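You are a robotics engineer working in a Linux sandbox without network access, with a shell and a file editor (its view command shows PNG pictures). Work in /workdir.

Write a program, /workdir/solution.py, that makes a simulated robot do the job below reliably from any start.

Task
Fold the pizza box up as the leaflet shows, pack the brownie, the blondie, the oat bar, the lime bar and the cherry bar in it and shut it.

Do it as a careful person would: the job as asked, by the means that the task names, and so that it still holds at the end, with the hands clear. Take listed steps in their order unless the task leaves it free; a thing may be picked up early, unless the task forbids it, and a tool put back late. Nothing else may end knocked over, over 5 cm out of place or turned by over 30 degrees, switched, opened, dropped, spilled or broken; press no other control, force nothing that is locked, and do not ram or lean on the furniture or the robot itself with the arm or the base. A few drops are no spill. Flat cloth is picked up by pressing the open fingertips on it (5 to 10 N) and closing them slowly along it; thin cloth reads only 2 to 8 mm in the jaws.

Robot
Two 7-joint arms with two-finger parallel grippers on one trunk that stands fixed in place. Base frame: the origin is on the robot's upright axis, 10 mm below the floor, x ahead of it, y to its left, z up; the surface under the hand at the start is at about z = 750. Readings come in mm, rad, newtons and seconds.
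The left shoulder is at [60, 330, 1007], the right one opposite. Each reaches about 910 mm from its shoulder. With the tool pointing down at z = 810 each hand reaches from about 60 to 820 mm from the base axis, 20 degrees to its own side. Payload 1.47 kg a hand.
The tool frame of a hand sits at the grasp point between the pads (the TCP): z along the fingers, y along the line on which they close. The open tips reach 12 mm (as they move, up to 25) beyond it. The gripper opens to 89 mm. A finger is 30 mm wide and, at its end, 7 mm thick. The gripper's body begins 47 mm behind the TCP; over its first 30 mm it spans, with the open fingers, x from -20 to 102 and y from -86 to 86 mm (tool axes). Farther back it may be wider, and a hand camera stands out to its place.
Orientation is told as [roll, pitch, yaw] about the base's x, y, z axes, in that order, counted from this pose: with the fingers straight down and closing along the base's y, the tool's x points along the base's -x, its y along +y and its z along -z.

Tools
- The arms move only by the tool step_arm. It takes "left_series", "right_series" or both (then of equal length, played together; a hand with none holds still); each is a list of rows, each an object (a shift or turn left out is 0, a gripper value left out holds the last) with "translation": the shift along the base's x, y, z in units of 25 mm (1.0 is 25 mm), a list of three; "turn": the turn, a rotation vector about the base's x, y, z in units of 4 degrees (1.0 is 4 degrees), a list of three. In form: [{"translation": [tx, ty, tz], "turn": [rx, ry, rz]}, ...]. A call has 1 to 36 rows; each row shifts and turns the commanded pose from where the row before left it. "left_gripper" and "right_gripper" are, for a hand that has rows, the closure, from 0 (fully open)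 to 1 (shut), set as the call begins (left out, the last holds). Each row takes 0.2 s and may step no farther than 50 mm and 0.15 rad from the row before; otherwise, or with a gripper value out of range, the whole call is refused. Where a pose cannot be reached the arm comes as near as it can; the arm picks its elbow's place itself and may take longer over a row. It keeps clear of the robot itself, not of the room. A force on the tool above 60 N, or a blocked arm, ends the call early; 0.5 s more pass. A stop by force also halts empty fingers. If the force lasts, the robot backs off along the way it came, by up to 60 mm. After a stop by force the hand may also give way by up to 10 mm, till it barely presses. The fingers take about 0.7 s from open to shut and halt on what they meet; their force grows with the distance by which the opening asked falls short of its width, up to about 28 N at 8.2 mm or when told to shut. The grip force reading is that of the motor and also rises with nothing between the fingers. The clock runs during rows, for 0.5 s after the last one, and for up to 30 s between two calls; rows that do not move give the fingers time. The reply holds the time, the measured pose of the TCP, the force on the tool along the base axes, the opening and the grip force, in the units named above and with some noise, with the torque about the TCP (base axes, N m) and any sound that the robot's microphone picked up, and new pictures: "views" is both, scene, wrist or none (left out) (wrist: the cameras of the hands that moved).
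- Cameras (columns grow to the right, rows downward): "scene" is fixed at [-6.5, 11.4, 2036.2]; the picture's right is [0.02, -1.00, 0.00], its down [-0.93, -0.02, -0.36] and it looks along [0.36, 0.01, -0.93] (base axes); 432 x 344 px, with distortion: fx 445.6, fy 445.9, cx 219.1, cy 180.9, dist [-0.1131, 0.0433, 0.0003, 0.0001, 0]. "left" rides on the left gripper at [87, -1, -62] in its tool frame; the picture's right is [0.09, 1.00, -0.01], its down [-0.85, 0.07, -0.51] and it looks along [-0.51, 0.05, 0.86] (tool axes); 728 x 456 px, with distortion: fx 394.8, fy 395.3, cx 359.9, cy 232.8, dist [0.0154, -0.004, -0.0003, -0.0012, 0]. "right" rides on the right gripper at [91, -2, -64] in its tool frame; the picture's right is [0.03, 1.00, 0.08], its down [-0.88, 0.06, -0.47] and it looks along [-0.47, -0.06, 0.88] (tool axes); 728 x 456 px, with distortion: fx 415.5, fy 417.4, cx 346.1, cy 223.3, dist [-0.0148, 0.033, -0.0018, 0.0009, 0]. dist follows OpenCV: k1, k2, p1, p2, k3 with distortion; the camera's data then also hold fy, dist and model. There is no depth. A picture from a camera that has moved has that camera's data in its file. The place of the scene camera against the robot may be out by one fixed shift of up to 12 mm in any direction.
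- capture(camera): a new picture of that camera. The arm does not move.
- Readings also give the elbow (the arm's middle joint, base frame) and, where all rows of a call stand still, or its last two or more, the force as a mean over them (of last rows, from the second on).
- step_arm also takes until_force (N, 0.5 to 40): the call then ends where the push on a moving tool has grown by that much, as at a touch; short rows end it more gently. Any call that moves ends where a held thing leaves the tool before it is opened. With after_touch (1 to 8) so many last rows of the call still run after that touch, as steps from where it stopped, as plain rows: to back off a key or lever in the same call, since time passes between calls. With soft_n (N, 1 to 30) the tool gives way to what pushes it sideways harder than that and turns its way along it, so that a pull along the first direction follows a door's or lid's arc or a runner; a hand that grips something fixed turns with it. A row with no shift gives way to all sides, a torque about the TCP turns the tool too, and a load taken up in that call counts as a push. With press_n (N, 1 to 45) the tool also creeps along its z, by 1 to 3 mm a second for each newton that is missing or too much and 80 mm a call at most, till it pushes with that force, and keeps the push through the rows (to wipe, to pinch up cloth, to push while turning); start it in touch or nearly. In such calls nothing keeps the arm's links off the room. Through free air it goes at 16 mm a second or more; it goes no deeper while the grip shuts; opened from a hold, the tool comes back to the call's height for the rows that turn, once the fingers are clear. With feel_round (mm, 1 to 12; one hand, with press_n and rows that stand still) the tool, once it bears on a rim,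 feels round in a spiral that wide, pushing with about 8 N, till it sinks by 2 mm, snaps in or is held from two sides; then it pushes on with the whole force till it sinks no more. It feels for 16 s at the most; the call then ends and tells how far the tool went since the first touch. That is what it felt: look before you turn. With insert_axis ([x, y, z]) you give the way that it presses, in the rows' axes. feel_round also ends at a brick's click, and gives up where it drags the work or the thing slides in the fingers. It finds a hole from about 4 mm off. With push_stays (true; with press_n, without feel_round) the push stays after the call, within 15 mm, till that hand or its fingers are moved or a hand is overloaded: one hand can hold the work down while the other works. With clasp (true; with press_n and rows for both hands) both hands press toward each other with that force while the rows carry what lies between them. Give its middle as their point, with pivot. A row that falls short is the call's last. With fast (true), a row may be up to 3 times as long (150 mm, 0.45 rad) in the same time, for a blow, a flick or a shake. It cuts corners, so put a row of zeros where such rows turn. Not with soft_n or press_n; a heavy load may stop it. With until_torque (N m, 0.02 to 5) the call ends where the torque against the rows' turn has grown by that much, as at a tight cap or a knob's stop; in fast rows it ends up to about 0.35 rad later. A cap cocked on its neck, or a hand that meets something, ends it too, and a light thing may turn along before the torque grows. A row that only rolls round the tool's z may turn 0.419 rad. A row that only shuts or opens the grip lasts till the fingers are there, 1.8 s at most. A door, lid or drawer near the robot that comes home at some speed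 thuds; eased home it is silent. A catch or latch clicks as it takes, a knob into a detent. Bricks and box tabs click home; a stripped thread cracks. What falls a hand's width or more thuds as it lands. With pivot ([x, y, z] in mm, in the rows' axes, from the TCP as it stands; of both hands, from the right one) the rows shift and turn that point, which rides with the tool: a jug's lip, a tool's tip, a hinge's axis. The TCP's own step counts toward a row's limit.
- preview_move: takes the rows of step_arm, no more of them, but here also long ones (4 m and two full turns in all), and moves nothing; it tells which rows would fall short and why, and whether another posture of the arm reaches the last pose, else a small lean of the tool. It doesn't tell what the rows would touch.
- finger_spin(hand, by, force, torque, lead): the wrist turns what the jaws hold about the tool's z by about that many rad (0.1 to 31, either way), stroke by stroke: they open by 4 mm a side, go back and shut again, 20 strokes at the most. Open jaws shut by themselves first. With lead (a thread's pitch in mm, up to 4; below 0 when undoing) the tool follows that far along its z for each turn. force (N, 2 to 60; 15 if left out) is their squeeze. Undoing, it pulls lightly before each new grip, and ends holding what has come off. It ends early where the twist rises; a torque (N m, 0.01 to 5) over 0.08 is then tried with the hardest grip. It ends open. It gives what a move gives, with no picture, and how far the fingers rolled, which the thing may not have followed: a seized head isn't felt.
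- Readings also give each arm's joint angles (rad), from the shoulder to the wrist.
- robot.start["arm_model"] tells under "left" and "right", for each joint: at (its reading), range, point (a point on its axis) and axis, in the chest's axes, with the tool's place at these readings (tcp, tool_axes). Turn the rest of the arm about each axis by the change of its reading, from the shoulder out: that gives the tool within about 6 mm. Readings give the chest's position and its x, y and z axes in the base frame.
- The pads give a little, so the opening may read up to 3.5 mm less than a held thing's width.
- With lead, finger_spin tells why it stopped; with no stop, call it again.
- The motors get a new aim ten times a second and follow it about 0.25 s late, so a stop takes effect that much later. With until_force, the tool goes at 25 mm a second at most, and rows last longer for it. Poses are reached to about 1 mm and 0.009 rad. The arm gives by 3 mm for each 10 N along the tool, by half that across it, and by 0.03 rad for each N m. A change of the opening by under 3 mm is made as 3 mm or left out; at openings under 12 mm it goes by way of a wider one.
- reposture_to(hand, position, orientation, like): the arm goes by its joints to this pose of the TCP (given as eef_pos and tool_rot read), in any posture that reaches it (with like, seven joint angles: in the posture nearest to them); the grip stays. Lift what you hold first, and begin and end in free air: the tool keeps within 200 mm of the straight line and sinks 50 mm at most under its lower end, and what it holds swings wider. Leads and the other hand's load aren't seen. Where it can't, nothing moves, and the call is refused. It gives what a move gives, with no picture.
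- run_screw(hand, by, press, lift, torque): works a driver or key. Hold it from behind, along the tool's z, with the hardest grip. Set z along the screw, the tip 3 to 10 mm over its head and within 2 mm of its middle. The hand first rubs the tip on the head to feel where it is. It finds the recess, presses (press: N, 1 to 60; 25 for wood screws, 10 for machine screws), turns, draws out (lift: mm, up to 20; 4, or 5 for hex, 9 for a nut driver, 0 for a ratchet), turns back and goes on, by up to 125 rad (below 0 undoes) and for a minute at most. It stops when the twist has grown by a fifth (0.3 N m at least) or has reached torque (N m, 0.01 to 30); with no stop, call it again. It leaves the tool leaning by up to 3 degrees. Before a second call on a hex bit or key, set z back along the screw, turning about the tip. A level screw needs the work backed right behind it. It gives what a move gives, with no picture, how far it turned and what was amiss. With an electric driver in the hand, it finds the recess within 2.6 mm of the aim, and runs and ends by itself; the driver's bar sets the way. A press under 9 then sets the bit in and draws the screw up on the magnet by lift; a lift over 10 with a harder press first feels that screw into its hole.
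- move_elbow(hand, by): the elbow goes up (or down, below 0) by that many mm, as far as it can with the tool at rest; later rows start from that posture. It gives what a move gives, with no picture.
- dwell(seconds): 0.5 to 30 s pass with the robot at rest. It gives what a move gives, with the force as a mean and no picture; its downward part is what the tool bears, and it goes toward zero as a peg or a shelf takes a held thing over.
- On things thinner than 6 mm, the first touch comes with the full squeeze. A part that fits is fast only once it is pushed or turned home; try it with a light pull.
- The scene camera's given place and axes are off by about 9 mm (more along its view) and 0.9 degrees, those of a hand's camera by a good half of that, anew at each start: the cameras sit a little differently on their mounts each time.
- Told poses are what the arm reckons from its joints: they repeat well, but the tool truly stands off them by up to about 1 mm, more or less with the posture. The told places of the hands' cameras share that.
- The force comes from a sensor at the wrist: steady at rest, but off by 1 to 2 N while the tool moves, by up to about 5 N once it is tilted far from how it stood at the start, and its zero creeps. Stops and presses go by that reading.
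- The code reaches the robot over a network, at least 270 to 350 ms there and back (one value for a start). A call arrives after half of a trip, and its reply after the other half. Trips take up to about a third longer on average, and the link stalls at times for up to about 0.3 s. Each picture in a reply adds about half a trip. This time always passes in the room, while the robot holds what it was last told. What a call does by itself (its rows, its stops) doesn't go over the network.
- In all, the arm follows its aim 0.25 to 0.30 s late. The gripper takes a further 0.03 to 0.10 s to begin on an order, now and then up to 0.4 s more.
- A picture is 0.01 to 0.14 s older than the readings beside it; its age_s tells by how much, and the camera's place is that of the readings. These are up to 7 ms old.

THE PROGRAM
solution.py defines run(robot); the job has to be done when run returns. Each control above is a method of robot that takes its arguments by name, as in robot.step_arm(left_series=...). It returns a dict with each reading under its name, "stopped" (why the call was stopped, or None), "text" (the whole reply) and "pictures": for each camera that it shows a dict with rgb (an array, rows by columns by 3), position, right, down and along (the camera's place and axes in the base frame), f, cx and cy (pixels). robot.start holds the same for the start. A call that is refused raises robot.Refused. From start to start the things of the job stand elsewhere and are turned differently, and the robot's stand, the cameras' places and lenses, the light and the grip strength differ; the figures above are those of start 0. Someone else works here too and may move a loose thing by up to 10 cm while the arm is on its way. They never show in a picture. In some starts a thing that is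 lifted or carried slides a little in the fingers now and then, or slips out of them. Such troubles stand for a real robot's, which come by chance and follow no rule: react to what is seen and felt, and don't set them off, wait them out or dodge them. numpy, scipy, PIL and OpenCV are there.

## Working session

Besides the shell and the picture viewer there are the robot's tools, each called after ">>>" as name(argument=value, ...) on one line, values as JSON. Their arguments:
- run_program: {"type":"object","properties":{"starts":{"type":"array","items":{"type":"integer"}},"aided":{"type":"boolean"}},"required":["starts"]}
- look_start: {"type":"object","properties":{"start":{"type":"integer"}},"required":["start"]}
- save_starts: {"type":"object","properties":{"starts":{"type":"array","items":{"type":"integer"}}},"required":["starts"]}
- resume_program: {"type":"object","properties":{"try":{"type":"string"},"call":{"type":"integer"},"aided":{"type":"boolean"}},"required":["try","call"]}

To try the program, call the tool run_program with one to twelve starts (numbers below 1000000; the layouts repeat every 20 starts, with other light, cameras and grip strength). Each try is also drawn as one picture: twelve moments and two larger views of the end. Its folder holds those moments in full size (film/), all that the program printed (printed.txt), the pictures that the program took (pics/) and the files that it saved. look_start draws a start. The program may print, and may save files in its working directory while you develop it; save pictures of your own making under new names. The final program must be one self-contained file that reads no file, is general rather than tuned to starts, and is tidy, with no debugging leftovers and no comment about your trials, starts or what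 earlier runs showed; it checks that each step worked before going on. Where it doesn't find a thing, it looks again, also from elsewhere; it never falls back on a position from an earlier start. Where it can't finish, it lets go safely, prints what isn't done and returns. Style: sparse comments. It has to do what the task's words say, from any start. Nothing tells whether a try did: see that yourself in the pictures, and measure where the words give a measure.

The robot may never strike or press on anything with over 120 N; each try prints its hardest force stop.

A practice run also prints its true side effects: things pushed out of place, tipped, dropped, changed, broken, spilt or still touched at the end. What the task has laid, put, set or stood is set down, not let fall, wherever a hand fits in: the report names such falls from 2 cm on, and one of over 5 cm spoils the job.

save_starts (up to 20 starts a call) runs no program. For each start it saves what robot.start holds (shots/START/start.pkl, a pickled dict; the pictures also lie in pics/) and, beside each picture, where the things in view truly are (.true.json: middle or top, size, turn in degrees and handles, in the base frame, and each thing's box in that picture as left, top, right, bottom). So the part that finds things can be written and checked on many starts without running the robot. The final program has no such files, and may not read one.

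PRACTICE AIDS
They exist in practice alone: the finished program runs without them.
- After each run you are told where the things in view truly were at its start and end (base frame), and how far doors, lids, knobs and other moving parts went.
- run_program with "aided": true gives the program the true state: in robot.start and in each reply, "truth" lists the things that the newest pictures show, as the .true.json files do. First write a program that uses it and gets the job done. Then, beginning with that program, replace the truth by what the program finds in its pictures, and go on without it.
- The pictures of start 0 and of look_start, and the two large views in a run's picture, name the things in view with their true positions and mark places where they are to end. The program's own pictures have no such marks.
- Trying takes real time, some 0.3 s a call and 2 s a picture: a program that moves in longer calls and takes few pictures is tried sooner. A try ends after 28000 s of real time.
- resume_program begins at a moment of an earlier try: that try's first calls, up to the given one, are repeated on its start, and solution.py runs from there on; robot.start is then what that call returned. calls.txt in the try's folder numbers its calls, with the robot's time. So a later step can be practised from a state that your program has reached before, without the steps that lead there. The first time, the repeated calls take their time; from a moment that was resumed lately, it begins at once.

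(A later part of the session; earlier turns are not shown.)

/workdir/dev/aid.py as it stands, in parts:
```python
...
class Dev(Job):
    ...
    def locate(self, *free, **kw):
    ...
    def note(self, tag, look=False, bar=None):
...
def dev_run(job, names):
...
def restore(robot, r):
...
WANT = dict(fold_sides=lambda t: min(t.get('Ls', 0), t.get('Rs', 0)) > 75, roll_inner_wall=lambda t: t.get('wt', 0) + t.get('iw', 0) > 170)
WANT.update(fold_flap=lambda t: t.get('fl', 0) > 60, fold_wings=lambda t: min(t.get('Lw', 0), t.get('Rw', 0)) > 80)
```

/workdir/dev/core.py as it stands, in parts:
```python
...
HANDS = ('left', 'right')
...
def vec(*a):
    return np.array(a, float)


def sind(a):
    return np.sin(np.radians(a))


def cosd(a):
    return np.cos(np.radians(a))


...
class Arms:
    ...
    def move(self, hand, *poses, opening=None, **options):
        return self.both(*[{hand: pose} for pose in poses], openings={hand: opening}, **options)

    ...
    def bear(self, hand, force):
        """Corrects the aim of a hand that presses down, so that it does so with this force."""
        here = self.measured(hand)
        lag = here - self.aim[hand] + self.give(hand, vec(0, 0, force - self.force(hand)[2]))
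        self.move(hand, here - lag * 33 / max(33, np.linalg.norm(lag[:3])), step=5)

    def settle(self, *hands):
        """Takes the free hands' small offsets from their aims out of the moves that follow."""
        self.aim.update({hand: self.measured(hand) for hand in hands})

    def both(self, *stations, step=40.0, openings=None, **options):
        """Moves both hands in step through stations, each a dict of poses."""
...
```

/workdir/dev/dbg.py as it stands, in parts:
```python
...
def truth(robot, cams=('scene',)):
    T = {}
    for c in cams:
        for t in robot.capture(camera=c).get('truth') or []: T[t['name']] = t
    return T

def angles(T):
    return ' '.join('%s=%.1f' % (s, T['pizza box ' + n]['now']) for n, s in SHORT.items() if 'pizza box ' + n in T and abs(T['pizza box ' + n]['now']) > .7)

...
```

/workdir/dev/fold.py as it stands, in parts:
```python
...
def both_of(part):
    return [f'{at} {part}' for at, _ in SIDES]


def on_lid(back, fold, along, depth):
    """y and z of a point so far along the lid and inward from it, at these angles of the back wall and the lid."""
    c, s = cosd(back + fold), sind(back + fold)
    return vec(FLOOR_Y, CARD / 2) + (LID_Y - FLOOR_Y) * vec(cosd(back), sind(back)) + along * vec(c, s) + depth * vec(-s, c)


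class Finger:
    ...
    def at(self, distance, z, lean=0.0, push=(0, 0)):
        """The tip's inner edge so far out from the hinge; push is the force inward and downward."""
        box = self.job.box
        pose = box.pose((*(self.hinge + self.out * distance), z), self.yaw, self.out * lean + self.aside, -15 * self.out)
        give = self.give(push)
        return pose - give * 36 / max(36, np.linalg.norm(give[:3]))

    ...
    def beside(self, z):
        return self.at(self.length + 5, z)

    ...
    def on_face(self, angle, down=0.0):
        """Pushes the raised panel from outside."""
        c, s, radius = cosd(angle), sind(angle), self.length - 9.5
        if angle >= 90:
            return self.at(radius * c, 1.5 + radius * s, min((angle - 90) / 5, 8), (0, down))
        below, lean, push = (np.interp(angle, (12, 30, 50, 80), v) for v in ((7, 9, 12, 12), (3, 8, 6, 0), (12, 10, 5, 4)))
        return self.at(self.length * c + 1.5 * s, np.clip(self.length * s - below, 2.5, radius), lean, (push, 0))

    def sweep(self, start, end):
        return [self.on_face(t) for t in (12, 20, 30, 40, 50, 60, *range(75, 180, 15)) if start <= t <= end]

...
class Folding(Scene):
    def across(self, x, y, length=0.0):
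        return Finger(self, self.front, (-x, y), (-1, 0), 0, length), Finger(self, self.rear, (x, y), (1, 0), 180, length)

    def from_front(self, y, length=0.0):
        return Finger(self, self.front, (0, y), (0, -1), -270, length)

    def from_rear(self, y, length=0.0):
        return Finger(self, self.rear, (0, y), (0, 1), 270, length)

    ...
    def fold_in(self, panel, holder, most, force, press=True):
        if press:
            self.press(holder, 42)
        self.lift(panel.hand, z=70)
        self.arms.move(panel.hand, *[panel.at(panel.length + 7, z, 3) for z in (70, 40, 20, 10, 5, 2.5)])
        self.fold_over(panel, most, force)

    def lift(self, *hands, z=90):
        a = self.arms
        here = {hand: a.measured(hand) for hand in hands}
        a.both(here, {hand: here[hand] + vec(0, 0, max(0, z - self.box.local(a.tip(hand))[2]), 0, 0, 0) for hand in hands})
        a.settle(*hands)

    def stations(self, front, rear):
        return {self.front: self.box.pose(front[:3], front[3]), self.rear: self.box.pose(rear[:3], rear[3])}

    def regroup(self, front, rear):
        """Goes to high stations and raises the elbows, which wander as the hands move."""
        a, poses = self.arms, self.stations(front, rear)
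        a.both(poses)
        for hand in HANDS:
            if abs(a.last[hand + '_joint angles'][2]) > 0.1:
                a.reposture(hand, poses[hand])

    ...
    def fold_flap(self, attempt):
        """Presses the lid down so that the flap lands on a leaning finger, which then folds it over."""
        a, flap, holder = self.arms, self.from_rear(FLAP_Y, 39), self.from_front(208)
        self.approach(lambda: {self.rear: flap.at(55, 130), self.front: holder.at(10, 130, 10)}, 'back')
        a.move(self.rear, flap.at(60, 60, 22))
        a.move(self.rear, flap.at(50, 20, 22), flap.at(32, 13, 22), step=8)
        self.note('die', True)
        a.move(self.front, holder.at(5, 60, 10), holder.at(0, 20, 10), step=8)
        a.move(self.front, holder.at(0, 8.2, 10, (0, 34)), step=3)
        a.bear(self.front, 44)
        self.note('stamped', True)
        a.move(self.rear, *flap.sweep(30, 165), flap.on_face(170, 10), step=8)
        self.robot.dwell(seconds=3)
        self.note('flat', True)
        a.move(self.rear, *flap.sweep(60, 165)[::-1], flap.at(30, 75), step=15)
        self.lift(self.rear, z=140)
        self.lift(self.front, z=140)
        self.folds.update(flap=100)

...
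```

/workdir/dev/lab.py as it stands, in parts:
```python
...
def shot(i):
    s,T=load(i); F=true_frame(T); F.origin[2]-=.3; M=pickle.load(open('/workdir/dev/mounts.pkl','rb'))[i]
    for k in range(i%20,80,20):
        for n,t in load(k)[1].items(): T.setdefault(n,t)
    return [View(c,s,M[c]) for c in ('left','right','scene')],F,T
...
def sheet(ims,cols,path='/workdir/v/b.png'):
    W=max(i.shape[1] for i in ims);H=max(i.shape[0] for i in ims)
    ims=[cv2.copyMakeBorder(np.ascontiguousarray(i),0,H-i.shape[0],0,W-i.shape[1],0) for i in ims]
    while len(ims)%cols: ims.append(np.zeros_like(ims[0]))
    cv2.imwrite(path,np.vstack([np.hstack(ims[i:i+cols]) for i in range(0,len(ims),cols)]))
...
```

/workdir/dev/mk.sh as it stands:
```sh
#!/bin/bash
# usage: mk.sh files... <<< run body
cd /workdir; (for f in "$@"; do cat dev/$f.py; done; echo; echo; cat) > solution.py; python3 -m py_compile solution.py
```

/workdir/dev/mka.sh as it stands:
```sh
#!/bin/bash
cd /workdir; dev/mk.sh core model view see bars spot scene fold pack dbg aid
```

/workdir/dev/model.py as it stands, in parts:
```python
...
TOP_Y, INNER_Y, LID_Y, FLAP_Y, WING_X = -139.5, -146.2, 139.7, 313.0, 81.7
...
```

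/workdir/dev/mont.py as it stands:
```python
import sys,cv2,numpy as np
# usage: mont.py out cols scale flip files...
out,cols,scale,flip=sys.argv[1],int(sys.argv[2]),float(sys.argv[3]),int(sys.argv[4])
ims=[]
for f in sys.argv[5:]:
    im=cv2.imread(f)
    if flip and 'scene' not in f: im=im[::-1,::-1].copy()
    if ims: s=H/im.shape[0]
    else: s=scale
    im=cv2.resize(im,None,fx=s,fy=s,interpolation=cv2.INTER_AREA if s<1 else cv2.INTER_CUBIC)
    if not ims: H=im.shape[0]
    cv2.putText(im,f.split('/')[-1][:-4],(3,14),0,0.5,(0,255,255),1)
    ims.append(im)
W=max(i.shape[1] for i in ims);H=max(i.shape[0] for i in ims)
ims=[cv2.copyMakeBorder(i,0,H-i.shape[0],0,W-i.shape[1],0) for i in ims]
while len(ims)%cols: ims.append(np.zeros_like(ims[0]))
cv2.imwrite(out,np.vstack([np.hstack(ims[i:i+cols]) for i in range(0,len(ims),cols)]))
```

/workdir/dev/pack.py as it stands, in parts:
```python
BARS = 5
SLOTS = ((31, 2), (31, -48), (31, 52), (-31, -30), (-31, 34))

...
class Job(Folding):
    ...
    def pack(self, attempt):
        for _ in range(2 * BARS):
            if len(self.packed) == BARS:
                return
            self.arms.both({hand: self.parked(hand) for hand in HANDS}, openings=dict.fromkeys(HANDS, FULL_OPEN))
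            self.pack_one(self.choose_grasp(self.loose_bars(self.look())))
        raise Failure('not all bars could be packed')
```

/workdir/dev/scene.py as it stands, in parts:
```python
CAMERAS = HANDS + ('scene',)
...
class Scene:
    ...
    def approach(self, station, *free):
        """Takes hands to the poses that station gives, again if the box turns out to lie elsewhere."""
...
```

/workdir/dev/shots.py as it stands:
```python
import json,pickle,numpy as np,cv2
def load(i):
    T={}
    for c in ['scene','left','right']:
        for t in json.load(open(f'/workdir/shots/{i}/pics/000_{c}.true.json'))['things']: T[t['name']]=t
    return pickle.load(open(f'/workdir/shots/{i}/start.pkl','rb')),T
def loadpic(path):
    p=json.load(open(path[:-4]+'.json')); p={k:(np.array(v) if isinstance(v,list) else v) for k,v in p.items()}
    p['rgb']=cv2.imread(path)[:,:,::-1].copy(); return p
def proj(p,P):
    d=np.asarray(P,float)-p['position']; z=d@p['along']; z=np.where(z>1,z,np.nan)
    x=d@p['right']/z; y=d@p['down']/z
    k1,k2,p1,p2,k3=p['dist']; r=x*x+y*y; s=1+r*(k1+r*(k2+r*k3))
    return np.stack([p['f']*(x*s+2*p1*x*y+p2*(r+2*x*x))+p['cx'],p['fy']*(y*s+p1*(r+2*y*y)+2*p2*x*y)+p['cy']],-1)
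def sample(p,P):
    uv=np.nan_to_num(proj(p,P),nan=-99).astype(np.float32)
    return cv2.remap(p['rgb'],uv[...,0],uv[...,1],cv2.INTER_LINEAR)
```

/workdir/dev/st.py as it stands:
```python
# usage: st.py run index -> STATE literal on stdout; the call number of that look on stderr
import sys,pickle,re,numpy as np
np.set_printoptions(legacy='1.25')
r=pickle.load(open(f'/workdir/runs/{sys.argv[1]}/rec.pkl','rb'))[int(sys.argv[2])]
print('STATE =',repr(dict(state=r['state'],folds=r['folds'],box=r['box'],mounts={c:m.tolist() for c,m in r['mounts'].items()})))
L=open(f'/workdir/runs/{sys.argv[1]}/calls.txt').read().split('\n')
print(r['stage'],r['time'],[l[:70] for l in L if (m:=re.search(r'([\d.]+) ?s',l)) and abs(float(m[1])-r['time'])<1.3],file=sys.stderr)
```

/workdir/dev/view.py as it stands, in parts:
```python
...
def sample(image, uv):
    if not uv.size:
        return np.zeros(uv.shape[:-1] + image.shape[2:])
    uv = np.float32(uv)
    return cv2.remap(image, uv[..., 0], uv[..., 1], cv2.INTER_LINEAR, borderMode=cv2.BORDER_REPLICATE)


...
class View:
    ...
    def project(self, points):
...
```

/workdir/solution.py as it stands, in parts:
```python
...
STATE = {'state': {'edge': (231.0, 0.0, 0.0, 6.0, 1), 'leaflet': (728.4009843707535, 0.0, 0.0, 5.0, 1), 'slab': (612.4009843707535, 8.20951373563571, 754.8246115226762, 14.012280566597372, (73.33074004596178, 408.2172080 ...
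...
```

```bash
cd /workdir && cp dev/fold.py dev/old_fold3.py
python3 - <<'EOF'
s=open('/workdir/dev/fold.py').read()
head=s[:s.index("        a.move(self.rear, *flap.sweep(30, 165), flap.on_face(170, 10), step=8)")]
tail='''        a.move(self.rear, *flap.sweep(30, 90), flap.on_face(98), step=8)
        self.robot.dwell(seconds=2)
        self.note('flap', True)
        a.move(self.rear, *flap.sweep(50, 90)[::-1], flap.at(35, 75), step=15)
        self.lift(self.rear, z=140)
        self.lift(self.front, z=140)
        self.folds.update(flap=55)

    def fold_wings(self, attempt):
        wings = self.across(WING_X, 240, 40)
        self.regroup((-140, 100, 140, 0), (140, 280, 140, 180))
        self.approach(lambda: {wing.hand: wing.beside(120) for wing in wings}, 'back', 'flap')
        for wing, holder in zip(wings, self.across(32, 240)[::-1]):
            self.lift(holder.hand)
            self.fold_in(wing, holder, 170, 10)
        self.lift(*HANDS, z=140)
        self.folds.update(dict.fromkeys(both_of('wing'), 98))
        self.locate('back', 'flap', *both_of('wing'))

    def shut_lid(self, attempt):
        """One hand swings the lid over and stands on its hinge, the other tucks the flap in, whose spring keeps it shut."""
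        a, lid, guide = self.arms, self.from_rear(0), self.from_front(0)

        def behind(back, fold, radius=156):
            lean = np.interp(back + fold, (90, 150), (22, 10))
            along = max(back + fold, 90 - lean)
            return lid.at(*(on_lid(back, fold, radius + 18, -1.5) - 18 * vec(cosd(along), sind(along))), lean)

        def on_top(gape, radius, lean, force):
            return lid.at(*on_lid(90, 90 - gape, radius, -1.5), lean, (2, force))

        a.both(self.stations((-100, -60, 200, -90), (100, 300, 200, 200)), openings=dict.fromkeys(HANDS, 0))
        self.regroup((0, -110, 150, -270), (0, 360, 150, 270))
        self.approach(lambda: {self.front: guide.at(84, 110, 20), self.rear: lid.at(350, 120)}, 'back')
        a.move(self.front, guide.at(84, 60, 20), step=15)
        a.settle(self.front)
        a.move(self.front, guide.at(84, 54.5, 20, (0, 25)), step=4)
        a.move(self.rear, lid.at(350, 50, 22))
        a.move(self.rear, lid.at(335, 15, 22), lid.at(304, 15, 22), lid.at(298, 35, 22), step=6)
        self.note('under')
        a.move(self.rear, behind(22, 0), behind(30, 6), *[behind(b, 12) for b in (40, 50, 60, 70, 80, 89)], behind(90, 22),
               *[behind(90, t, 60 / sind(t)) for t in (25, 30, 40, 50)], step=15)
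        self.note('lid 50')
        a.move(self.rear, on_top(32, 65, 10, 2), on_top(28, 40, 15, 4), on_top(26, 22, 18, 7), on_top(18, 22, 18, 30), step=4)
        a.bear(self.rear, 40)
        self.note('ridge', True)
        a.move(self.front, guide.at(84, 58, 20), guide.at(100, 64, 15), guide.at(115, 70, 2), step=8)
        self.note('before', True)
        a.move(self.front, guide.at(104, 70, 2), guide.at(92, 61, 2, (3, 0)), step=4)
        self.note('half', True)
        a.move(self.front, guide.at(80, 55, 2, (4, 0)), step=4)
        self.note('in', True)
        shift = a.aim[self.rear] - on_top(18, 22, 18, 0)
        a.move(self.rear, *[on_top(t, 22, t, 0) + shift for t in (15, 12, 9, 6)])
        self.note('gape 6', True)
        a.move(self.front, guide.at(100, 62, 2), guide.at(130, 90, 2), step=10)
        self.note('away', True)
        a.move(self.rear, *[on_top(t, 22, t, 0) + shift for t in (3, 0, -3, -6)])
        self.robot.dwell(seconds=4)
        self.note('home', True)
        a.move(self.rear, on_top(-3, 22, -6, 10), on_top(0, 22, -6, 0), lid.at(70, 70), step=3)
        self.note('off', True)
        self.folds.update(dict.fromkeys(['back', 'lid', 'flap'], 90))
        self.approach(lambda: self.stations((0, -110, 150, -270), (0, 140, 150, 270)), 'lid')
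        for _ in range(3):
            print(angles(truth(self.robot, CAMERAS)))
            self.robot.dwell(seconds=10)
'''
open('/workdir/dev/fold.py','w').write(head+tail)
EOF
sed -i "s/fold_flap=lambda t: t.get('fl', 0) > 60/fold_flap=lambda t: t.get('fl', 0) > 40/" dev/aid.py
(python3 dev/st.py 090_start21 3; cat <<'EOF'
def run(robot):
    dev_run(restore(robot, STATE), 'fold_flap fold_wings shut_lid')
EOF
) | dev/mka.sh
```

```text
fold_flap 455.6 ['231 455.6 s step_arm', '232 456.0 s capture', '233 456.4 s capture', '234 456.9 s capture']
```

>>> resume_program(try="090_start21", call=231, aided=true)

```text
start 21: the program ran to its end; ended at 669 s after 125 calls; force stops 0; side effects: none; picture: runs/095_start21/film.png
truly, at the start (base frame, mm): pizza box middle [460.0, -171.0, 744.0], turned 29.0 degrees; brownie middle [628.0, -67.0, 766.0], turned 58.0 degrees; pizza box inside top [459.0, -169.0, 745.0], turned 29.0 degrees; blondie middle [602.0, 72.0, 765.0], turned 26.0 degrees; oat bar middle [655.0, -141.0, 765.0], turned 152.0 degrees; lime bar middle [612.0, 2.0, 766.0], turned 169.0 degrees; cherry bar middle [575.0, 146.0, 766.0], turned 109.0 degrees; pizza box right lid wing middle [438.0, 79.0, 744.0], turned to 0.0 degrees (shut 90.0, open 0.0); pizza box lid flap middle [300.0, 121.0, 744.0], turned to 0.0 degrees (shut 90.0, open 0.0); pizza box lid middle [351.0, 28.0, 744.0], turned to 0.0 degrees (shut 90.0, open 0.0); pizza box left side middle [362.0, -224.0, 744.0], turned to 0.0 degrees (shut 90.0, open 0.0); pizza box back wall middle [404.0, -69.0, 744.0], turned to -0.0 degrees (shut 90.0, open 0.0); pizza box right back ear middle [501.0, -17.0, 744.0], turned to 0.0 degrees (shut 90.0, open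 0.0); pizza box front wall middle [515.0, -272.0, 744.0], turned to -0.0 degrees (shut 90.0, open 0.0); pizza box left back ear middle [307.0, -123.0, 744.0], turned to 0.0 degrees (shut 90.0, open 0.0); pizza box left front ear middle [419.0, -327.0, 744.0], turned to -0.0 degrees (shut 90.0, open 0.0)
truly, at the end (base frame, mm): brownie middle [628.0, -67.0, 766.0], turned 58.0 degrees; pizza box inside top [392.0, -98.0, 746.0], turned 9.0 degrees; blondie middle [602.0, 72.0, 765.0], turned 26.0 degrees; oat bar middle [655.0, -141.0, 765.0], turned 152.0 degrees; lime bar middle [612.0, 2.0, 766.0], turned 169.0 degrees; cherry bar middle [575.0, 146.0, 766.0], turned 109.0 degrees; pizza box wall top middle [407.0, -187.0, 792.0], turned to 93.1 degrees (shut 90.0, open 0.0); pizza box front wall middle [408.0, -190.0, 768.0], turned to 89.4 degrees (shut 90.0, open 0.0); pizza box inner wall middle [406.0, -183.0, 768.0], turned to 86.1 degrees (shut 90.0, open 0.0); pizza box lid flap middle [406.0, -179.0, 766.0], turned to 85.2 degrees (shut 90.0, open 0.0); pizza box back wall middle [377.0, -8.0, 768.0], turned to 87.7 degrees (shut 90.0, open 0.0); pizza box lid middle [391.0, -93.0, 789.0], turned to 94.5 degrees (shut 90.0, open 0.0); pizza box left lid wing middle [314.0, -108.0, 770.0], turned to 100.6 degrees (shut 90.0, open 0.0); pizza box right lid wing middle [469.0, -82.0, 770.0], turned to 100.7 degrees (shut 90.0, open 0.0); pizza box left side middle [308.0, -114.0, 768.0], turned to 91.6 degrees (shut 90.0, open 0.0); pizza box right side middle [477.0, -86.0, 768.0], turned to 91.6 degrees (shut 90.0, open 0.0)
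truly, parts that move: pizza box right lid wing turns from 90 (shut) to 0 (open) degrees: 0 at the start, 0 to 172 on the way, 100.7 at the end; pizza box lid flap turns from 90 (shut) to 0 (open) degrees: 0 at the start, 0 to 101.9 on the way, 85.2 at the end; pizza box lid turns from 90 (shut) to 0 (open) degrees: 0 at the start, 0 to 94.5 on the way, 94.5 at the end; pizza box left side turns from 90 (shut) to 0 (open) degrees: 0 at the start, 0 to 91.6 on the way, 91.6 at the end; pizza box back wall turns from 90 (shut) to 0 (open) degrees: -0 at the start, -0 to 90.7 on the way, 87.7 at the end; pizza box right back ear turns from 90 (shut) to 0 (open) degrees: 0 at the start, 0 to 94.6 on the way, 94.5 at the end; pizza box front wall turns from 90 (shut) to 0 (open) degrees: -0 at the start, -0 to 89.8 on the way, 89.4 at the end; pizza box left back ear turns from 90 (shut) to 0 (open) degrees: 0 at the start, 0 to 95.3 on the way, 95.2 at the end
fold_flap
  L0 t=457 ok 0.80 moved 5.1 err [-1.4  0.2] -0.2 Ls=92 Rs=92 Lbe=95 Rbe=95 wt=93 iw=86 bw=4 lid=6 Lw=27 Rw=22
  die [ -0.2 359.8   7.6] F[ 0 -1 -1]   
  stamped [ -2.8 190.9   4. ] F[-2 -1 44] [ -1.  360.8   6.7] F[ 1  3 -1] lid=4 fl=22  
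  flap [ -2.8 190.9   4. ] F[-2 -1 44] [ -1.  326.   30.6] F[ 0  3 -1] fl=92  
fold_wings
  L4 t=499 ok 0.76 moved 4.1 err [-0.4  0.1] -0.3 bw=8 lid=6 fl=51
  flat [-66.8 240.6   5.3] F[-1  2  8] [ 44.1 242.1   4.4] F[-6  2 41] lid=4 Lw=172  
  flat [-48.4 238.3   4.3] F[ 1 -2 42] [ 67.  238.9   4.3] F[ 1  0 10] Lw=101 Rw=172  
  L7 t=552 ok 0.69 moved 5.8 err [-1.1 -0.1] -0.2 lid=6 Rw=101
shut_lid
  L8 t=568 ok 0.60 moved 1.1 err [-1.6 -0.7] -0.4 fw=89
  under [ -2.6 -99.6  46.9] F[-1 -2 20] [ -0.6 312.4  29.6] F[ 0 -1 -1]  ELBOW 376 
  lid 50 [ -2.5 -99.6  46.9] F[-1 -1 20] bw=91 lid=49  
  ridge [  -2.4 -101.6   46.5] F[ 1 -6 17] [-2.5 86.5 53. ] F[-3  4 39] lid=67 fl=47  
  before [  -0.7 -130.6   70.3] F[0 0 0] [-1.7 86.7 51.6] F[-1  0 37] lid=73 fl=31  
  half [  -0.8 -106.9   60.4] F[ 0 -3  0] [-1.6 87.4 51.3] F[-1  3 37] lid=72 fl=83  
  in [ -0.9 -94.8  54.5] F[ 0 -3  0] [-1.5 87.3 51.3] F[-1  2 37] fl=102  
  gape 6 [ -0.9 -96.4  53.4] F[ 0 -8  0] [-1.3 87.4 50.9] F[ 0  7 39] lid=82 fl=100  
  away [-1.8 86.5 50.3] F[ 0  3 37] lid=86 fl=93  
  home [-2.5 82.3 50.6] F[ 0  2 40] lid=92 fl=89  
  off [-1.5 84.2 69.8] F[-1  0  0] bw=88 lid=94  
  L17 t=631 ok 0.67 moved 10.2 err [-1.8 -1.5] -1.0 fl=85
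Ls=91.6 Rs=91.6 fw=89.4 wt=93.1 iw=86.1 bw=87.7 lid=94.5 Lw=100.6 Rw=100.7 fl=85.2
Ls=91.6 Rs=91.6 fw=89.4 wt=93.1 iw=86.1 bw=87.7 lid=94.5 Lw=100.6 Rw=100.7 fl=85.2
Ls=91.6 Rs=91.6 fw=89.4 wt=93.1 iw=86.1 bw=87.7 lid=94.5 Lw=100.6 Rw=100.7 fl=85.2
```

```bash
cd /workdir
python3 - <<'EOF'
s=open('/workdir/dev/fold.py').read()
old=s[s.index("        a.move(self.rear, on_top(32, 65, 10, 2)"):s.index("        a.move(self.front, guide.at(104, 70, 2)")]
new='''        a.move(self.front, guide.at(84, 57, 20), guide.at(98, 56, 20), guide.at(96, 30, 20), guide.at(93, 30, 20), step=8)
        a.move(self.rear, on_top(32, 65, 10, 2), on_top(28, 40, 15, 4), on_top(24, 22, 18, 7), on_top(18, 22, 18, 30), step=4)
        a.bear(self.rear, 40)
        self.note('ridge', True)
        a.move(self.front, guide.at(120, 35, 15), guide.at(120, 68, 2), step=12)
        self.locate('lid', 'flap')
'''
s=s.replace(old,new)
s=s.replace('''        self.note('lid 50')
''','''        self.note('lid 50')
        self.folds.update(back=90, lid=72)
''')
s=s.replace('''        for _ in range(3):
            print(angles(truth(self.robot, CAMERAS)))
            self.robot.dwell(seconds=10)
''','')
open('/workdir/dev/fold.py','w').write(s)
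s=open('/workdir/dev/pack.py').read()
s=s.replace("((31, 2), (31, -48), (31, 52), (-31, -30), (-31, 34))","((31, 1), (31, -52), (31, 54), (-31, -30), (-31, 34))")
open('/workdir/dev/pack.py','w').write(s)
EOF
cat dev/bars.py dev/spot.py
(python3 dev/st.py 095_start21 7; cat <<'EOF'
def run(robot):
    dev_run(restore(robot, STATE), 'pack shut_lid')
EOF
) | dev/mka.sh
```

```text
SLAB_HEIGHT = 12.0
SQUARE = vec((1, -1), (1, 1), (-1, 1), (-1, -1)) / 2


class Block:
    """An upright cuboid: a bar, or the top of the slab."""

    def __init__(self, x, y, z, yaw, size):
        self.frame, self.size = Frame(x, y, z, yaw), vec(*size)
        self.place, self.quality = self.frame.origin, 0.0

    def footprint(self, margin=0.0):
        return self.frame.world(lifted(SQUARE * (self.size[:2] + 2 * margin), 0))[:, :2]

    def distance(self, points):
        return np.max(np.abs(self.frame.local(lifted(points[..., :2], 0))[..., :2]) - self.size[:2] / 2, -1)

    def silhouette(self, view):
        """Points of the visible outline, as fractions of the size, and the outward normals in the picture."""
        corners = np.vstack([lifted(SQUARE, 0), lifted(SQUARE, 1)])
        uv = view.project(self.frame.world(corners * self.size))
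        hull = cv2.convexHull(np.float32(uv), returnPoints=False)[:, 0]
        points, normals = [np.zeros((0, 3))], [np.zeros((0, 2))]
        for a, b in zip(hull, np.roll(hull, -1)):
            count = int(min(np.linalg.norm(uv[b] - uv[a]) / view.scale(self.place) / 4, 60))
            points.append(np.linspace(corners[a], corners[b], count + 2)[1:-1])
            normals.append(np.tile(unit((uv[b] - uv[a])[::-1] * (1, -1)), (count, 1)))
        points, normals = np.vstack(points), np.vstack(normals)
        seen = view.shows(self.frame.world(points * self.size))
        return points[seen], normals[seen]


def fit_block(views, images, make, prior, spread, reach, contrast):
    """Fits the numbers from which make builds a block to the edges in the images."""

    def misses(x):
        block = make(*x)
        return np.concatenate([np.sum((view.project(block.frame.world(points * block.size)) - found) * normals, 1)
                               for view, points, normals, found, _ in marks])

    def residuals(x, scale):
        m = misses(x)
        return np.r_[weight * m / np.hypot(m, scale), (x - prior) / spread]

    x = prior = vec(*prior)
    for span in (reach, reach * 0.7, reach * 0.4, 2.5):
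        block, marks = make(*x), []
        for view, image in zip(views, images):
            points, normals = block.silhouette(view)
            at = block.frame.world(points * block.size)
            marks.append((view, points, normals, *edges(image, view.project(at), normals, np.maximum(3, span * view.scale(at)))))
        weight = np.clip(np.concatenate([m[4] for m in marks]) / contrast - 0.3, 0, 1)
        x = least_squares(residuals, x, args=(span * 0.5,), method='lm', ftol=1e-3).x
    block = make(*x)
    tolerance = np.concatenate([np.full(len(m[1]), max(1.0, 1.3 * m[0].scale(block.place))) for m in marks])
    block.quality = np.sum(weight * (np.abs(misses(x)) < tolerance)) / (len(weight) + 8)
    return block


def fit_bar(views, place):
    def make(x, y, yaw, width, height):
        return Block(x, y, place[2], yaw, (width, width, height))

    images = [cake(view.rgb) for view in views]
    fits = [fit_block(views, images, make, (*place[:2], yaw, 43.5, 22), (40, 40, 90, 2.5, 2.5), 10, 15) for yaw in (0, 30, 60)]
    return max(fits, key=lambda bar: bar.quality)


def bar_spots(views, z, allowed, count):
    """The places that look most like a bar from above."""
    cakes = from_above(views, z + 12, lambda rgb: cake(rgb) / np.percentile(rgb, 90) + 0.5)
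    soft = cv2.blur(cakes, (3, 3))
    ring = [np.roll(soft, (round(9 * cosd(a)), round(9 * sind(a))), (0, 1)) for a in range(0, 360, 20)]
    score = (cv2.blur(cakes, (9, 9)) - np.percentile(ring, (30, 75), axis=0).mean(0)) * allowed
    spots = []
    while len(spots) < count and score.max() > 0.08:
        spots.append(TABLE.reshape(-1, 2)[score.argmax()])
        score[np.linalg.norm(TABLE - spots[-1], axis=-1) < 38] = 0
    return spots


def find_slab(views, box):
    def make(x, y, yaw, length, width):
        return Block(x, y, z, yaw, (width, length, 0))

    z = box.origin[2] + SLAB_HEIGHT
    rough = search(views, z, lambda rgb: 5 * light(rgb), [SQUARE * (74, 420)], blur=1.0,
                   allowed=TABLE[..., 0] > box.origin[0])
    return fit_block(views, [light(view.rgb) for view in views], make, (*rough.origin[:2], rough.yaw, 420, 74),
                     (30, 30, 10, 30, 3), 30, 0.1)


def rectangle(x0, x1, y0, y1):
    return vec((x0, y0), (x1, y0), (x1, y1), (x0, y1))


def strongest_line(field, nearest, farthest):
    """A frame on the line across the table along which the field is highest."""
    along = vec(0, 1, 0) * np.arange(-550, 450, 10.0)[:, None]
    lines = [Frame(x, 0, 0, yaw) for x in np.arange(nearest, farthest, CELL) for yaw in np.arange(-16, 16.1, 0.5)]
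    cells = (np.array([line.world(along)[:, :2] for line in lines]) - TABLE[0, 0]) / CELL
    return lines[np.argmax(np.nanmean(sample(field, cells[..., ::-1]), 1))]


def near_edge(views, box):
    field = from_above(views, box.origin[2], lambda rgb: np.tanh(np.hypot(slopes(4 * light(rgb), 1.0)[0],
                                                                         slopes(8 * tint(rgb), 1.0)[0])))
    field[covered(box, {}, 12)] = np.nan
    return strongest_line(field, 175, max(200, box.origin[0] - 40))


def leaflet_foot(views, slab):
    field = from_above(views, slab.place[2] - SLAB_HEIGHT, lambda rgb: np.tanh(slopes(4 * light(rgb), 1.0)[0]))
    return strongest_line(field * (slab.frame.local(lifted(TABLE, 0))[..., 0] > 0), slab.place[0], slab.place[0] + 200)


def covered(box, folds, margin):
    """The table's cells under the box."""
    image = np.zeros(TABLE.shape[:2], np.uint8)
    for polygon in box_polygons(folds):
        cv2.fillPoly(image, [np.int32((box.world(polygon)[:, :2] - TABLE[0, 0])[:, ::-1] / CELL + 0.5)], 1)
    return cv2.distanceTransform(1 - image, cv2.DIST_L2, 5) * CELL <= margin


def clutter(views, box, slab, edge):
    busy = from_above(views, box.origin[2], lambda rgb: np.hypot(*slopes(light(rgb), 0.7)) > 0.16) > 0.45
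    busy &= ~covered(box, {}, 16) & (edge.local(lifted(TABLE, 0))[..., 0] > 20) & (slab.distance(TABLE) > 25)
    busy = cv2.morphologyEx(np.uint8(busy), cv2.MORPH_CLOSE, np.ones((9, 9)))
    return np.float32(busy + 4 * (slab.distance(TABLE) < 2))


def work_place(box, edge, busy, shoulders):
    """The nearest frame in which the box leaves the hands room and lies in easy reach of both."""
    room = [rectangle(-150, 150, -160, 310), rectangle(-178, 178, -25, 25), rectangle(-165, 165, 215, 295),
            rectangle(-95, 95, -240, 400), rectangle(-55, 55, -345, 490)]
    options = []
    for yaw in np.r_[np.arange(-16, 17, 2.0), box.yaw]:
        frame = Frame(0, 0, 0, yaw, box.mirror)

        def at(x, y):
            return TABLE + frame.world((x, y, 0))[:2]

        cost = 0.5 * cv2.filter2D(busy, -1, stamp(room, frame, 261), borderType=cv2.BORDER_CONSTANT)
        for x, y in ((-115, -130), (-100, 330)):
            cost += np.maximum(0, -edge.local(lifted(at(x, y), 0))[..., 0]) ** 2 / 10
        for shoulder, x, y in ((0, 0, 185), (0, -145, 240), (0, 135, -100), (1, 155, 0), (1, 145, 275)):
            cost += np.maximum(0, np.linalg.norm(at(x, y) - shoulders[shoulder], axis=-1) - 630) ** 2 / 200
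        cost += np.maximum(0, 320 - np.linalg.norm(at(0, 380) - shoulders[1], axis=-1)) ** 2 / 200
        cost += ((TABLE[..., 0] - 440) / 50) ** 2 + (yaw / 8) ** 2 + np.linalg.norm(TABLE - box.origin[:2], axis=-1) / 60
        options.append((cost.min(), *TABLE.reshape(-1, 2)[cost.argmin()], box.origin[2], yaw))
    return Frame(*min(options)[1:], box.mirror)fold_wings 551.7 ['287 551.7 s step_arm', '288 552.0 s capture', '289 552.4 s capture', '290 552.9 s capture']
```

>>> resume_program(try="095_start21", call=287, aided=true)

```text
start 21: the program ran to its end; ended at 643 s after 57 calls; force stops 0; side effects: none; picture: runs/096_start21/film.png
truly, at the start (base frame, mm): pizza box middle [460.0, -171.0, 744.0], turned 29.0 degrees; brownie middle [628.0, -67.0, 766.0], turned 58.0 degrees; pizza box inside top [459.0, -169.0, 745.0], turned 29.0 degrees; blondie middle [602.0, 72.0, 765.0], turned 26.0 degrees; oat bar middle [655.0, -141.0, 765.0], turned 152.0 degrees; lime bar middle [612.0, 2.0, 766.0], turned 169.0 degrees; cherry bar middle [575.0, 146.0, 766.0], turned 109.0 degrees; pizza box right lid wing middle [438.0, 79.0, 744.0], turned to 0.0 degrees (shut 90.0, open 0.0); pizza box lid flap middle [300.0, 121.0, 744.0], turned to 0.0 degrees (shut 90.0, open 0.0); pizza box lid middle [351.0, 28.0, 744.0], turned to 0.0 degrees (shut 90.0, open 0.0); pizza box left side middle [362.0, -224.0, 744.0], turned to 0.0 degrees (shut 90.0, open 0.0); pizza box back wall middle [404.0, -69.0, 744.0], turned to -0.0 degrees (shut 90.0, open 0.0); pizza box right back ear middle [501.0, -17.0, 744.0], turned to 0.0 degrees (shut 90.0, open 0.0); pizza box front wall middle [515.0, -272.0, 744.0], turned to -0.0 degrees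 (shut 90.0, open 0.0); pizza box left back ear middle [307.0, -123.0, 744.0], turned to 0.0 degrees (shut 90.0, open 0.0); pizza box left front ear middle [419.0, -327.0, 744.0], turned to -0.0 degrees (shut 90.0, open 0.0)
truly, at the end (base frame, mm): pizza box middle [391.0, -94.0, 744.0], turned 9.0 degrees; brownie middle [628.0, -67.0, 766.0], turned 58.0 degrees; pizza box inside top [391.0, -92.0, 745.0], turned 9.0 degrees; blondie middle [431.0, -142.0, 756.0], turned 10.0 degrees; oat bar middle [655.0, -141.0, 765.0], turned 152.0 degrees; lime bar middle [612.0, 2.0, 766.0], turned 169.0 degrees; cherry bar middle [423.0, -91.0, 756.0], turned 8.0 degrees; pizza box wall top middle [406.0, -181.0, 792.0], turned to 93.1 degrees (shut 90.0, open 0.0); pizza box inner wall middle [405.0, -178.0, 768.0], turned to 86.1 degrees (shut 90.0, open 0.0); pizza box front wall middle [406.0, -185.0, 768.0], turned to 89.4 degrees (shut 90.0, open 0.0); pizza box right side middle [476.0, -80.0, 768.0], turned to 91.6 degrees (shut 90.0, open 0.0); pizza box left side middle [307.0, -108.0, 768.0], turned to 91.6 degrees (shut 90.0, open 0.0); pizza box right back ear middle [436.0, 0.0, 767.0], turned to 94.5 degrees (shut 90.0, open 0.0); pizza box left back ear middle [319.0, -19.0, 767.0], turned to 95.2 degrees (shut 90.0, open 0.0); pizza box back wall middle [373.0, 20.0, 747.0], turned to 8.0 degrees (shut 90.0, open 0.0); marble slab middle [614.0, 9.0, 749.0], turned -76.0 degrees
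truly, parts that move: pizza box right lid wing turns from 90 (shut) to 0 (open) degrees: 0 at the start, 0 to 172 on the way, 100.8 at the end; pizza box lid flap turns from 90 (shut) to 0 (open) degrees: 0 at the start, 0 to 92.2 on the way, 51.4 at the end; pizza box lid turns from 90 (shut) to 0 (open) degrees: 0 at the start, 0 to 6.3 on the way, 6.2 at the end; pizza box left side turns from 90 (shut) to 0 (open) degrees: 0 at the start, 0 to 91.6 on the way, 91.6 at the end; pizza box back wall turns from 90 (shut) to 0 (open) degrees: -0 at the start, -0 to 8.2 on the way, 8 at the end; pizza box right back ear turns from 90 (shut) to 0 (open) degrees: 0 at the start, 0 to 94.6 on the way, 94.5 at the end; pizza box front wall turns from 90 (shut) to 0 (open) degrees: -0 at the start, -0 to 89.4 on the way, 89.4 at the end; pizza box left back ear turns from 90 (shut) to 0 (open) degrees: 0 at the start, 0 to 95.3 on the way, 95.2 at the end
pack
  hover [217.1 212.4  12. ] q 0.88 ('cherry bar', array([-0. ,  0.1]), 0, array([-1.9, -0.7]))
   grip 0.5 0.8   grip -1.1 3.5  L2 t=587 ok 0.76 moved 7.5 err [ 0.6 -1.3] 0.1 Ls=92 Rs=92 Lbe=95 Rbe=94 fw=89 wt=93 iw=86 bw=8 Rw=101
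  set [31.7  0.8  6.7] F[-1  0 -1] lid=6  
  packed [30.7 -0.6  3. ] q 0.61 ('cherry bar', array([-0.4,  0.2]), 0, array([-3.7,  2.2]))
  hover [233.7 132.   12. ] q 0.72 ('blondie', array([-0.7,  1. ]), 0, array([-1.4, -0.6]))
   grip 0.5 1.0   grip -0.9 2.6  L6 t=630 ok 0.56 moved 1.6 err [-0.1 -1.6] -0.1 
  set [ 31.  -51.7   6.6] F[-1  0 -1]   
FAILED Failure('a pose is out of reach') [('dev_run', 1333), ('pack', 1236), ('pack_one', 1226), ('move', 138), ('both', 163), ('play', 134)] ['left hand out of reach, approached as far as the arm can: row 3 (row 3: the arm would meet the other arm; short by 7.0 mm and 0.0 rad)']
  failed
```

```bash
cd /workdir && ls runs/085_start21/pics | head -30; cat dev/t_place.py; python3 dev/mont.py v/a.png 5 0.62 0 $(for i in 0 1 2 3 4 5 6 7 8 9 10 11 12 13 14 15 16 17 18 19; do echo shots/$i/pics/000_scene.png; done)
```

```text
000_left.json
000_left.png
000_right.json
000_right.png
000_scene.json
000_scene.png
005_left.json
005_left.png
007_left.json
007_left.png
009_left.json
009_left.png
exec(open('/workdir/dev/lab.py').read())
from multiprocessing import Pool
def one(i):
    views,F,T=shot(i)
    slab=find_slab(views,F); edge=near_edge(views,F); busy=clutter(views,F,slab,edge)
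    sh=[vec(60,-330),vec(60,330)][::F.mirror]
    G=work_place(F,edge,busy,sh)
    d=lambda k,x,y:int(np.linalg.norm(G.world((x,y,0))[:2]-sh[k]))
    return '%2d from %s %.0f to %s %.0f edge %.0f %.0f slab %s %.0f near: flap %d front %d ear %d side %d far: %d %d %d %d'%(i,F.origin[:2],F.yaw,G.origin[:2],G.yaw,edge.origin[0],edge.yaw,G.local(slab.place)[:2],slab.frame.yaw,d(1,0,380),d(0,0,-215),d(0,-125,-120),d(0,-155,0),d(0,0,185),d(0,-145,240),d(1,155,0),d(1,145,275))
if __name__=='__main__':
    with Pool(4) as p:
        for l in p.map(one,range(20)): print(l)
```

View /workdir/v/a.png

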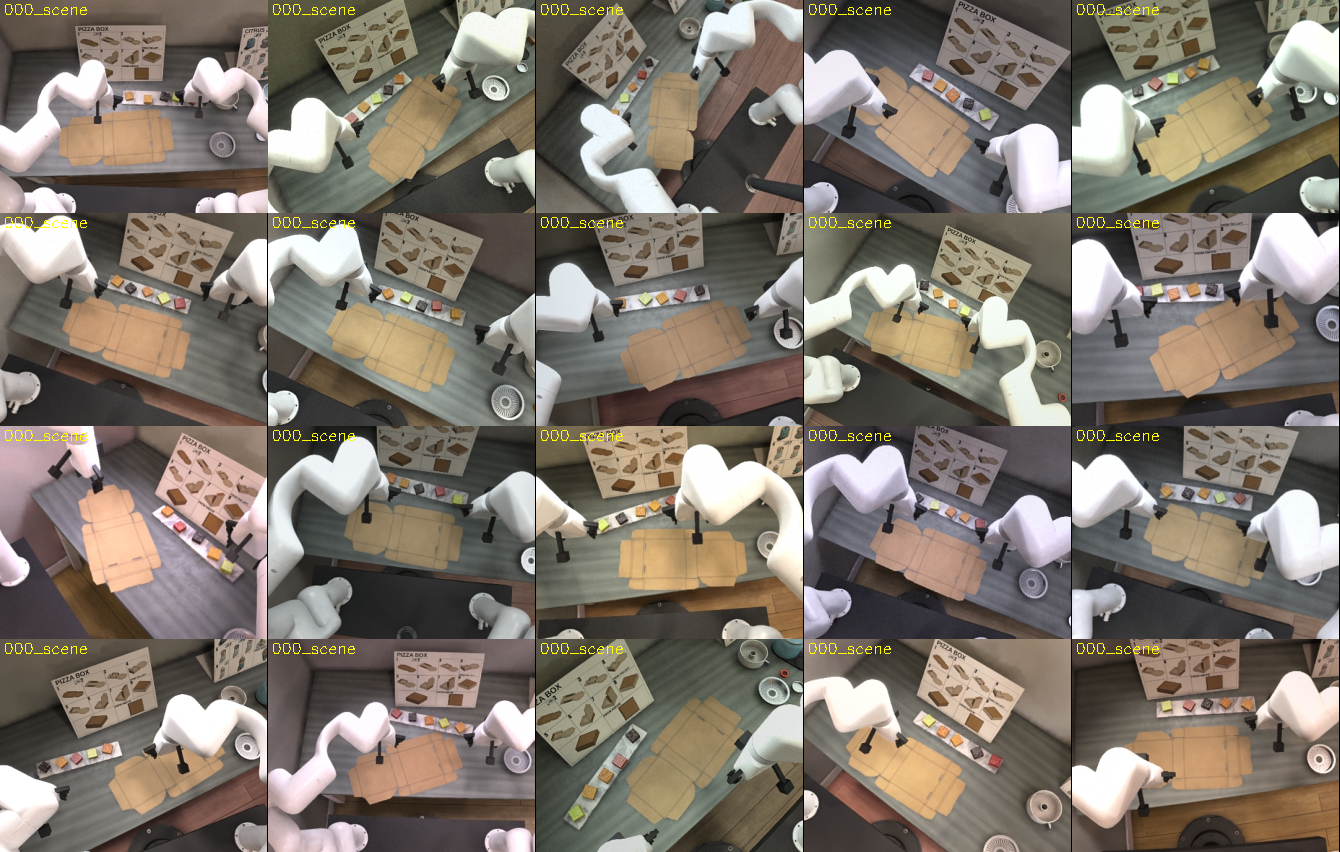

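```bash
cd /workdir && cat > /tmp/t.py <<'EOF'
exec(open('/workdir/dev/lab.py').read())
ims=[]
X,Y=np.meshgrid(np.arange(900,100,-4.),np.arange(900,300,-4.),indexing='ij')
for i in range(20):
    best=None
    for k in range(i,80,20):
        views,F,T=shot(k); v=views[2]
        P=np.stack([X,Y,0*X+F.origin[2]],-1); uv=v.project(P)
        ok=np.all((uv>0)&(uv<vec(*v.warmth.shape[::-1])),-1)
        im=sample(v.rgb,uv)*ok[...,None]
        sc=(ok&(im.mean(-1)<200))[20:150,50:105].mean()
        if best is None or sc>best[0]: best=(sc,im)
    im=np.uint8(np.clip(best[1]*1.5,0,255))[:,:,::-1].copy()
    for y in (500,600,700): im[::6,(900-y)//4]=(0,255,255)
    cv2.putText(im,str(i),(2,14),0,.5,(0,0,255),1); im[:,-1]=255
    ims.append(im)
sheet(ims,10,'/workdir/v/a.png')
EOF
python3 /tmp/t.py; python3 dev/t_place.py | cut -c1-150
```

```text
 0 from [399.  26.] 6 to [380.  24.] 0 edge 223 4 slab [ 221.7 -143.1] -1 near: flap 328 front 348 ear 304 side 390 far: 626 619 565 466
 1 from [ 460.  -170.8] 29 to [372. -12.] 0 edge 231 6 slab [241.   20.8] 14 near: flap 314 front 328 ear 272 side 354 far: 591 582 578 461
 2 from [468.5 -78. ] 34 to [444. -12.] 4 edge 319 7 slab [262.5 -12.2] 10 near: flap 359 front 412 ear 328 side 383 far: 624 590 632 512
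 3 from [453.3  86.3] -15 to [380.  40.] -2 edge 255 -6 slab [248.6 -11.6] -13 near: flap 345 front 348 ear 318 side 410 far: 643 641 559 474
 4 from [ 467.1 -138.9] 6 to [420. -44.] 2 edge 291 -2 slab [278.9  28. ] 2 near: flap 346 front 374 ear 288 side 347 far: 588 560 633 504
 5 from [408.3 -57.7] 2 to [396. -56.] 0 edge 251 -1 slab [219.6  38.6] -1 near: flap 336 front 341 ear 261 side 328 far: 568 548 624 493
 6 from [460.1 -26.9] -0 to [436. -12.] 0 edge 279 -4 slab [239.5   7.9] 3 near: flap 377 front 389 ear 319 side 387 far: 628 603 631 525
 7 from [ 508.  -131.1] 8 to [472.   0.] 0 edge 359 -2 slab [247.5  -4.4] -5 near: flap 415 front 427 ear 355 side 418 far: 659 629 656 559
 8 from [389.1  18.4] 9 to [388.  20.] -2 edge 219 -2 slab [226.6  63.1] -9 near: flap 348 front 347 ear 307 side 395 far: 630 624 576 484
 9 from [ 427.2 -192.1] 19 to [372. -92.] -2 edge 227 -3 slab [231.7 155.8] -6 near: flap 327 front 305 ear 220 side 289 far: 529 513 632 490
10 from [452.1 169. ] -22 to [428.   8.] 4 edge 315 2 slab [267.1 -41.5] 1 near: flap 346 front 402 ear 327 side 390 far: 631 603 608 494
11 from [351.  -14.7] -5 to [360.  -4.] -2 edge 199 -2 slab [219.4   8.5] -9 near: flap 316 front 312 ear 271 side 361 far: 595 593 567 459
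12 from [391.7 -58.5] -3 to [380.  40.] 4 edge 239 4 slab [231.5  16.9] 16 near: flap 346 front 314 ear 258 side 343 far: 579 572 608 495
13 from [379.9 -63.2] -5 to [408. -36.] 0 edge 271 -5 slab [232.4  79.1] -8 near: flap 348 front 356 ear 282 side 351 far: 592 571 622 501
14 from [406.8 -77.5] -2 to [396. -28.] 4 edge 219 0 slab [218.4  75. ] 8 near: flap 310 front 361 ear 279 side 343 far: 584 559 601 467
15 from [ 476.1 -203.1] 11 to [408. -68.] 4 edge 275 6 slab [239.1 311.3] -3 near: flap 322 front 366 ear 267 side 317 far: 558 525 634 486
16 from [427.7  35.3] 19 to [416.   8.] 0 edge 259 0 slab [225.5 -18.8] -11 near: flap 360 front 376 ear 317 side 393 far: 632 615 603 503
17 from [ 600.1 -281.1] 10 to [492. -60.] 4 edge 375 -0 slab [244.1 109.6] 16 near: flap 405 front 450 ear 345 side 379 far: 618 567 698 567
18 from [443.6   9.2] 3 to [436.   0.] 2 edge 271 -2 slab [233.7 -47.2] 0 near: flap 366 front 400 ear 327 side 392 far: 633 607 622 513
19 from [533.   -0.6] -1 to [468.  -4.] 6 edge 355 4 slab [286. -43.] 0 near: flap 370 front 444 ear 353 side 400 far: 641 599 645 525
```

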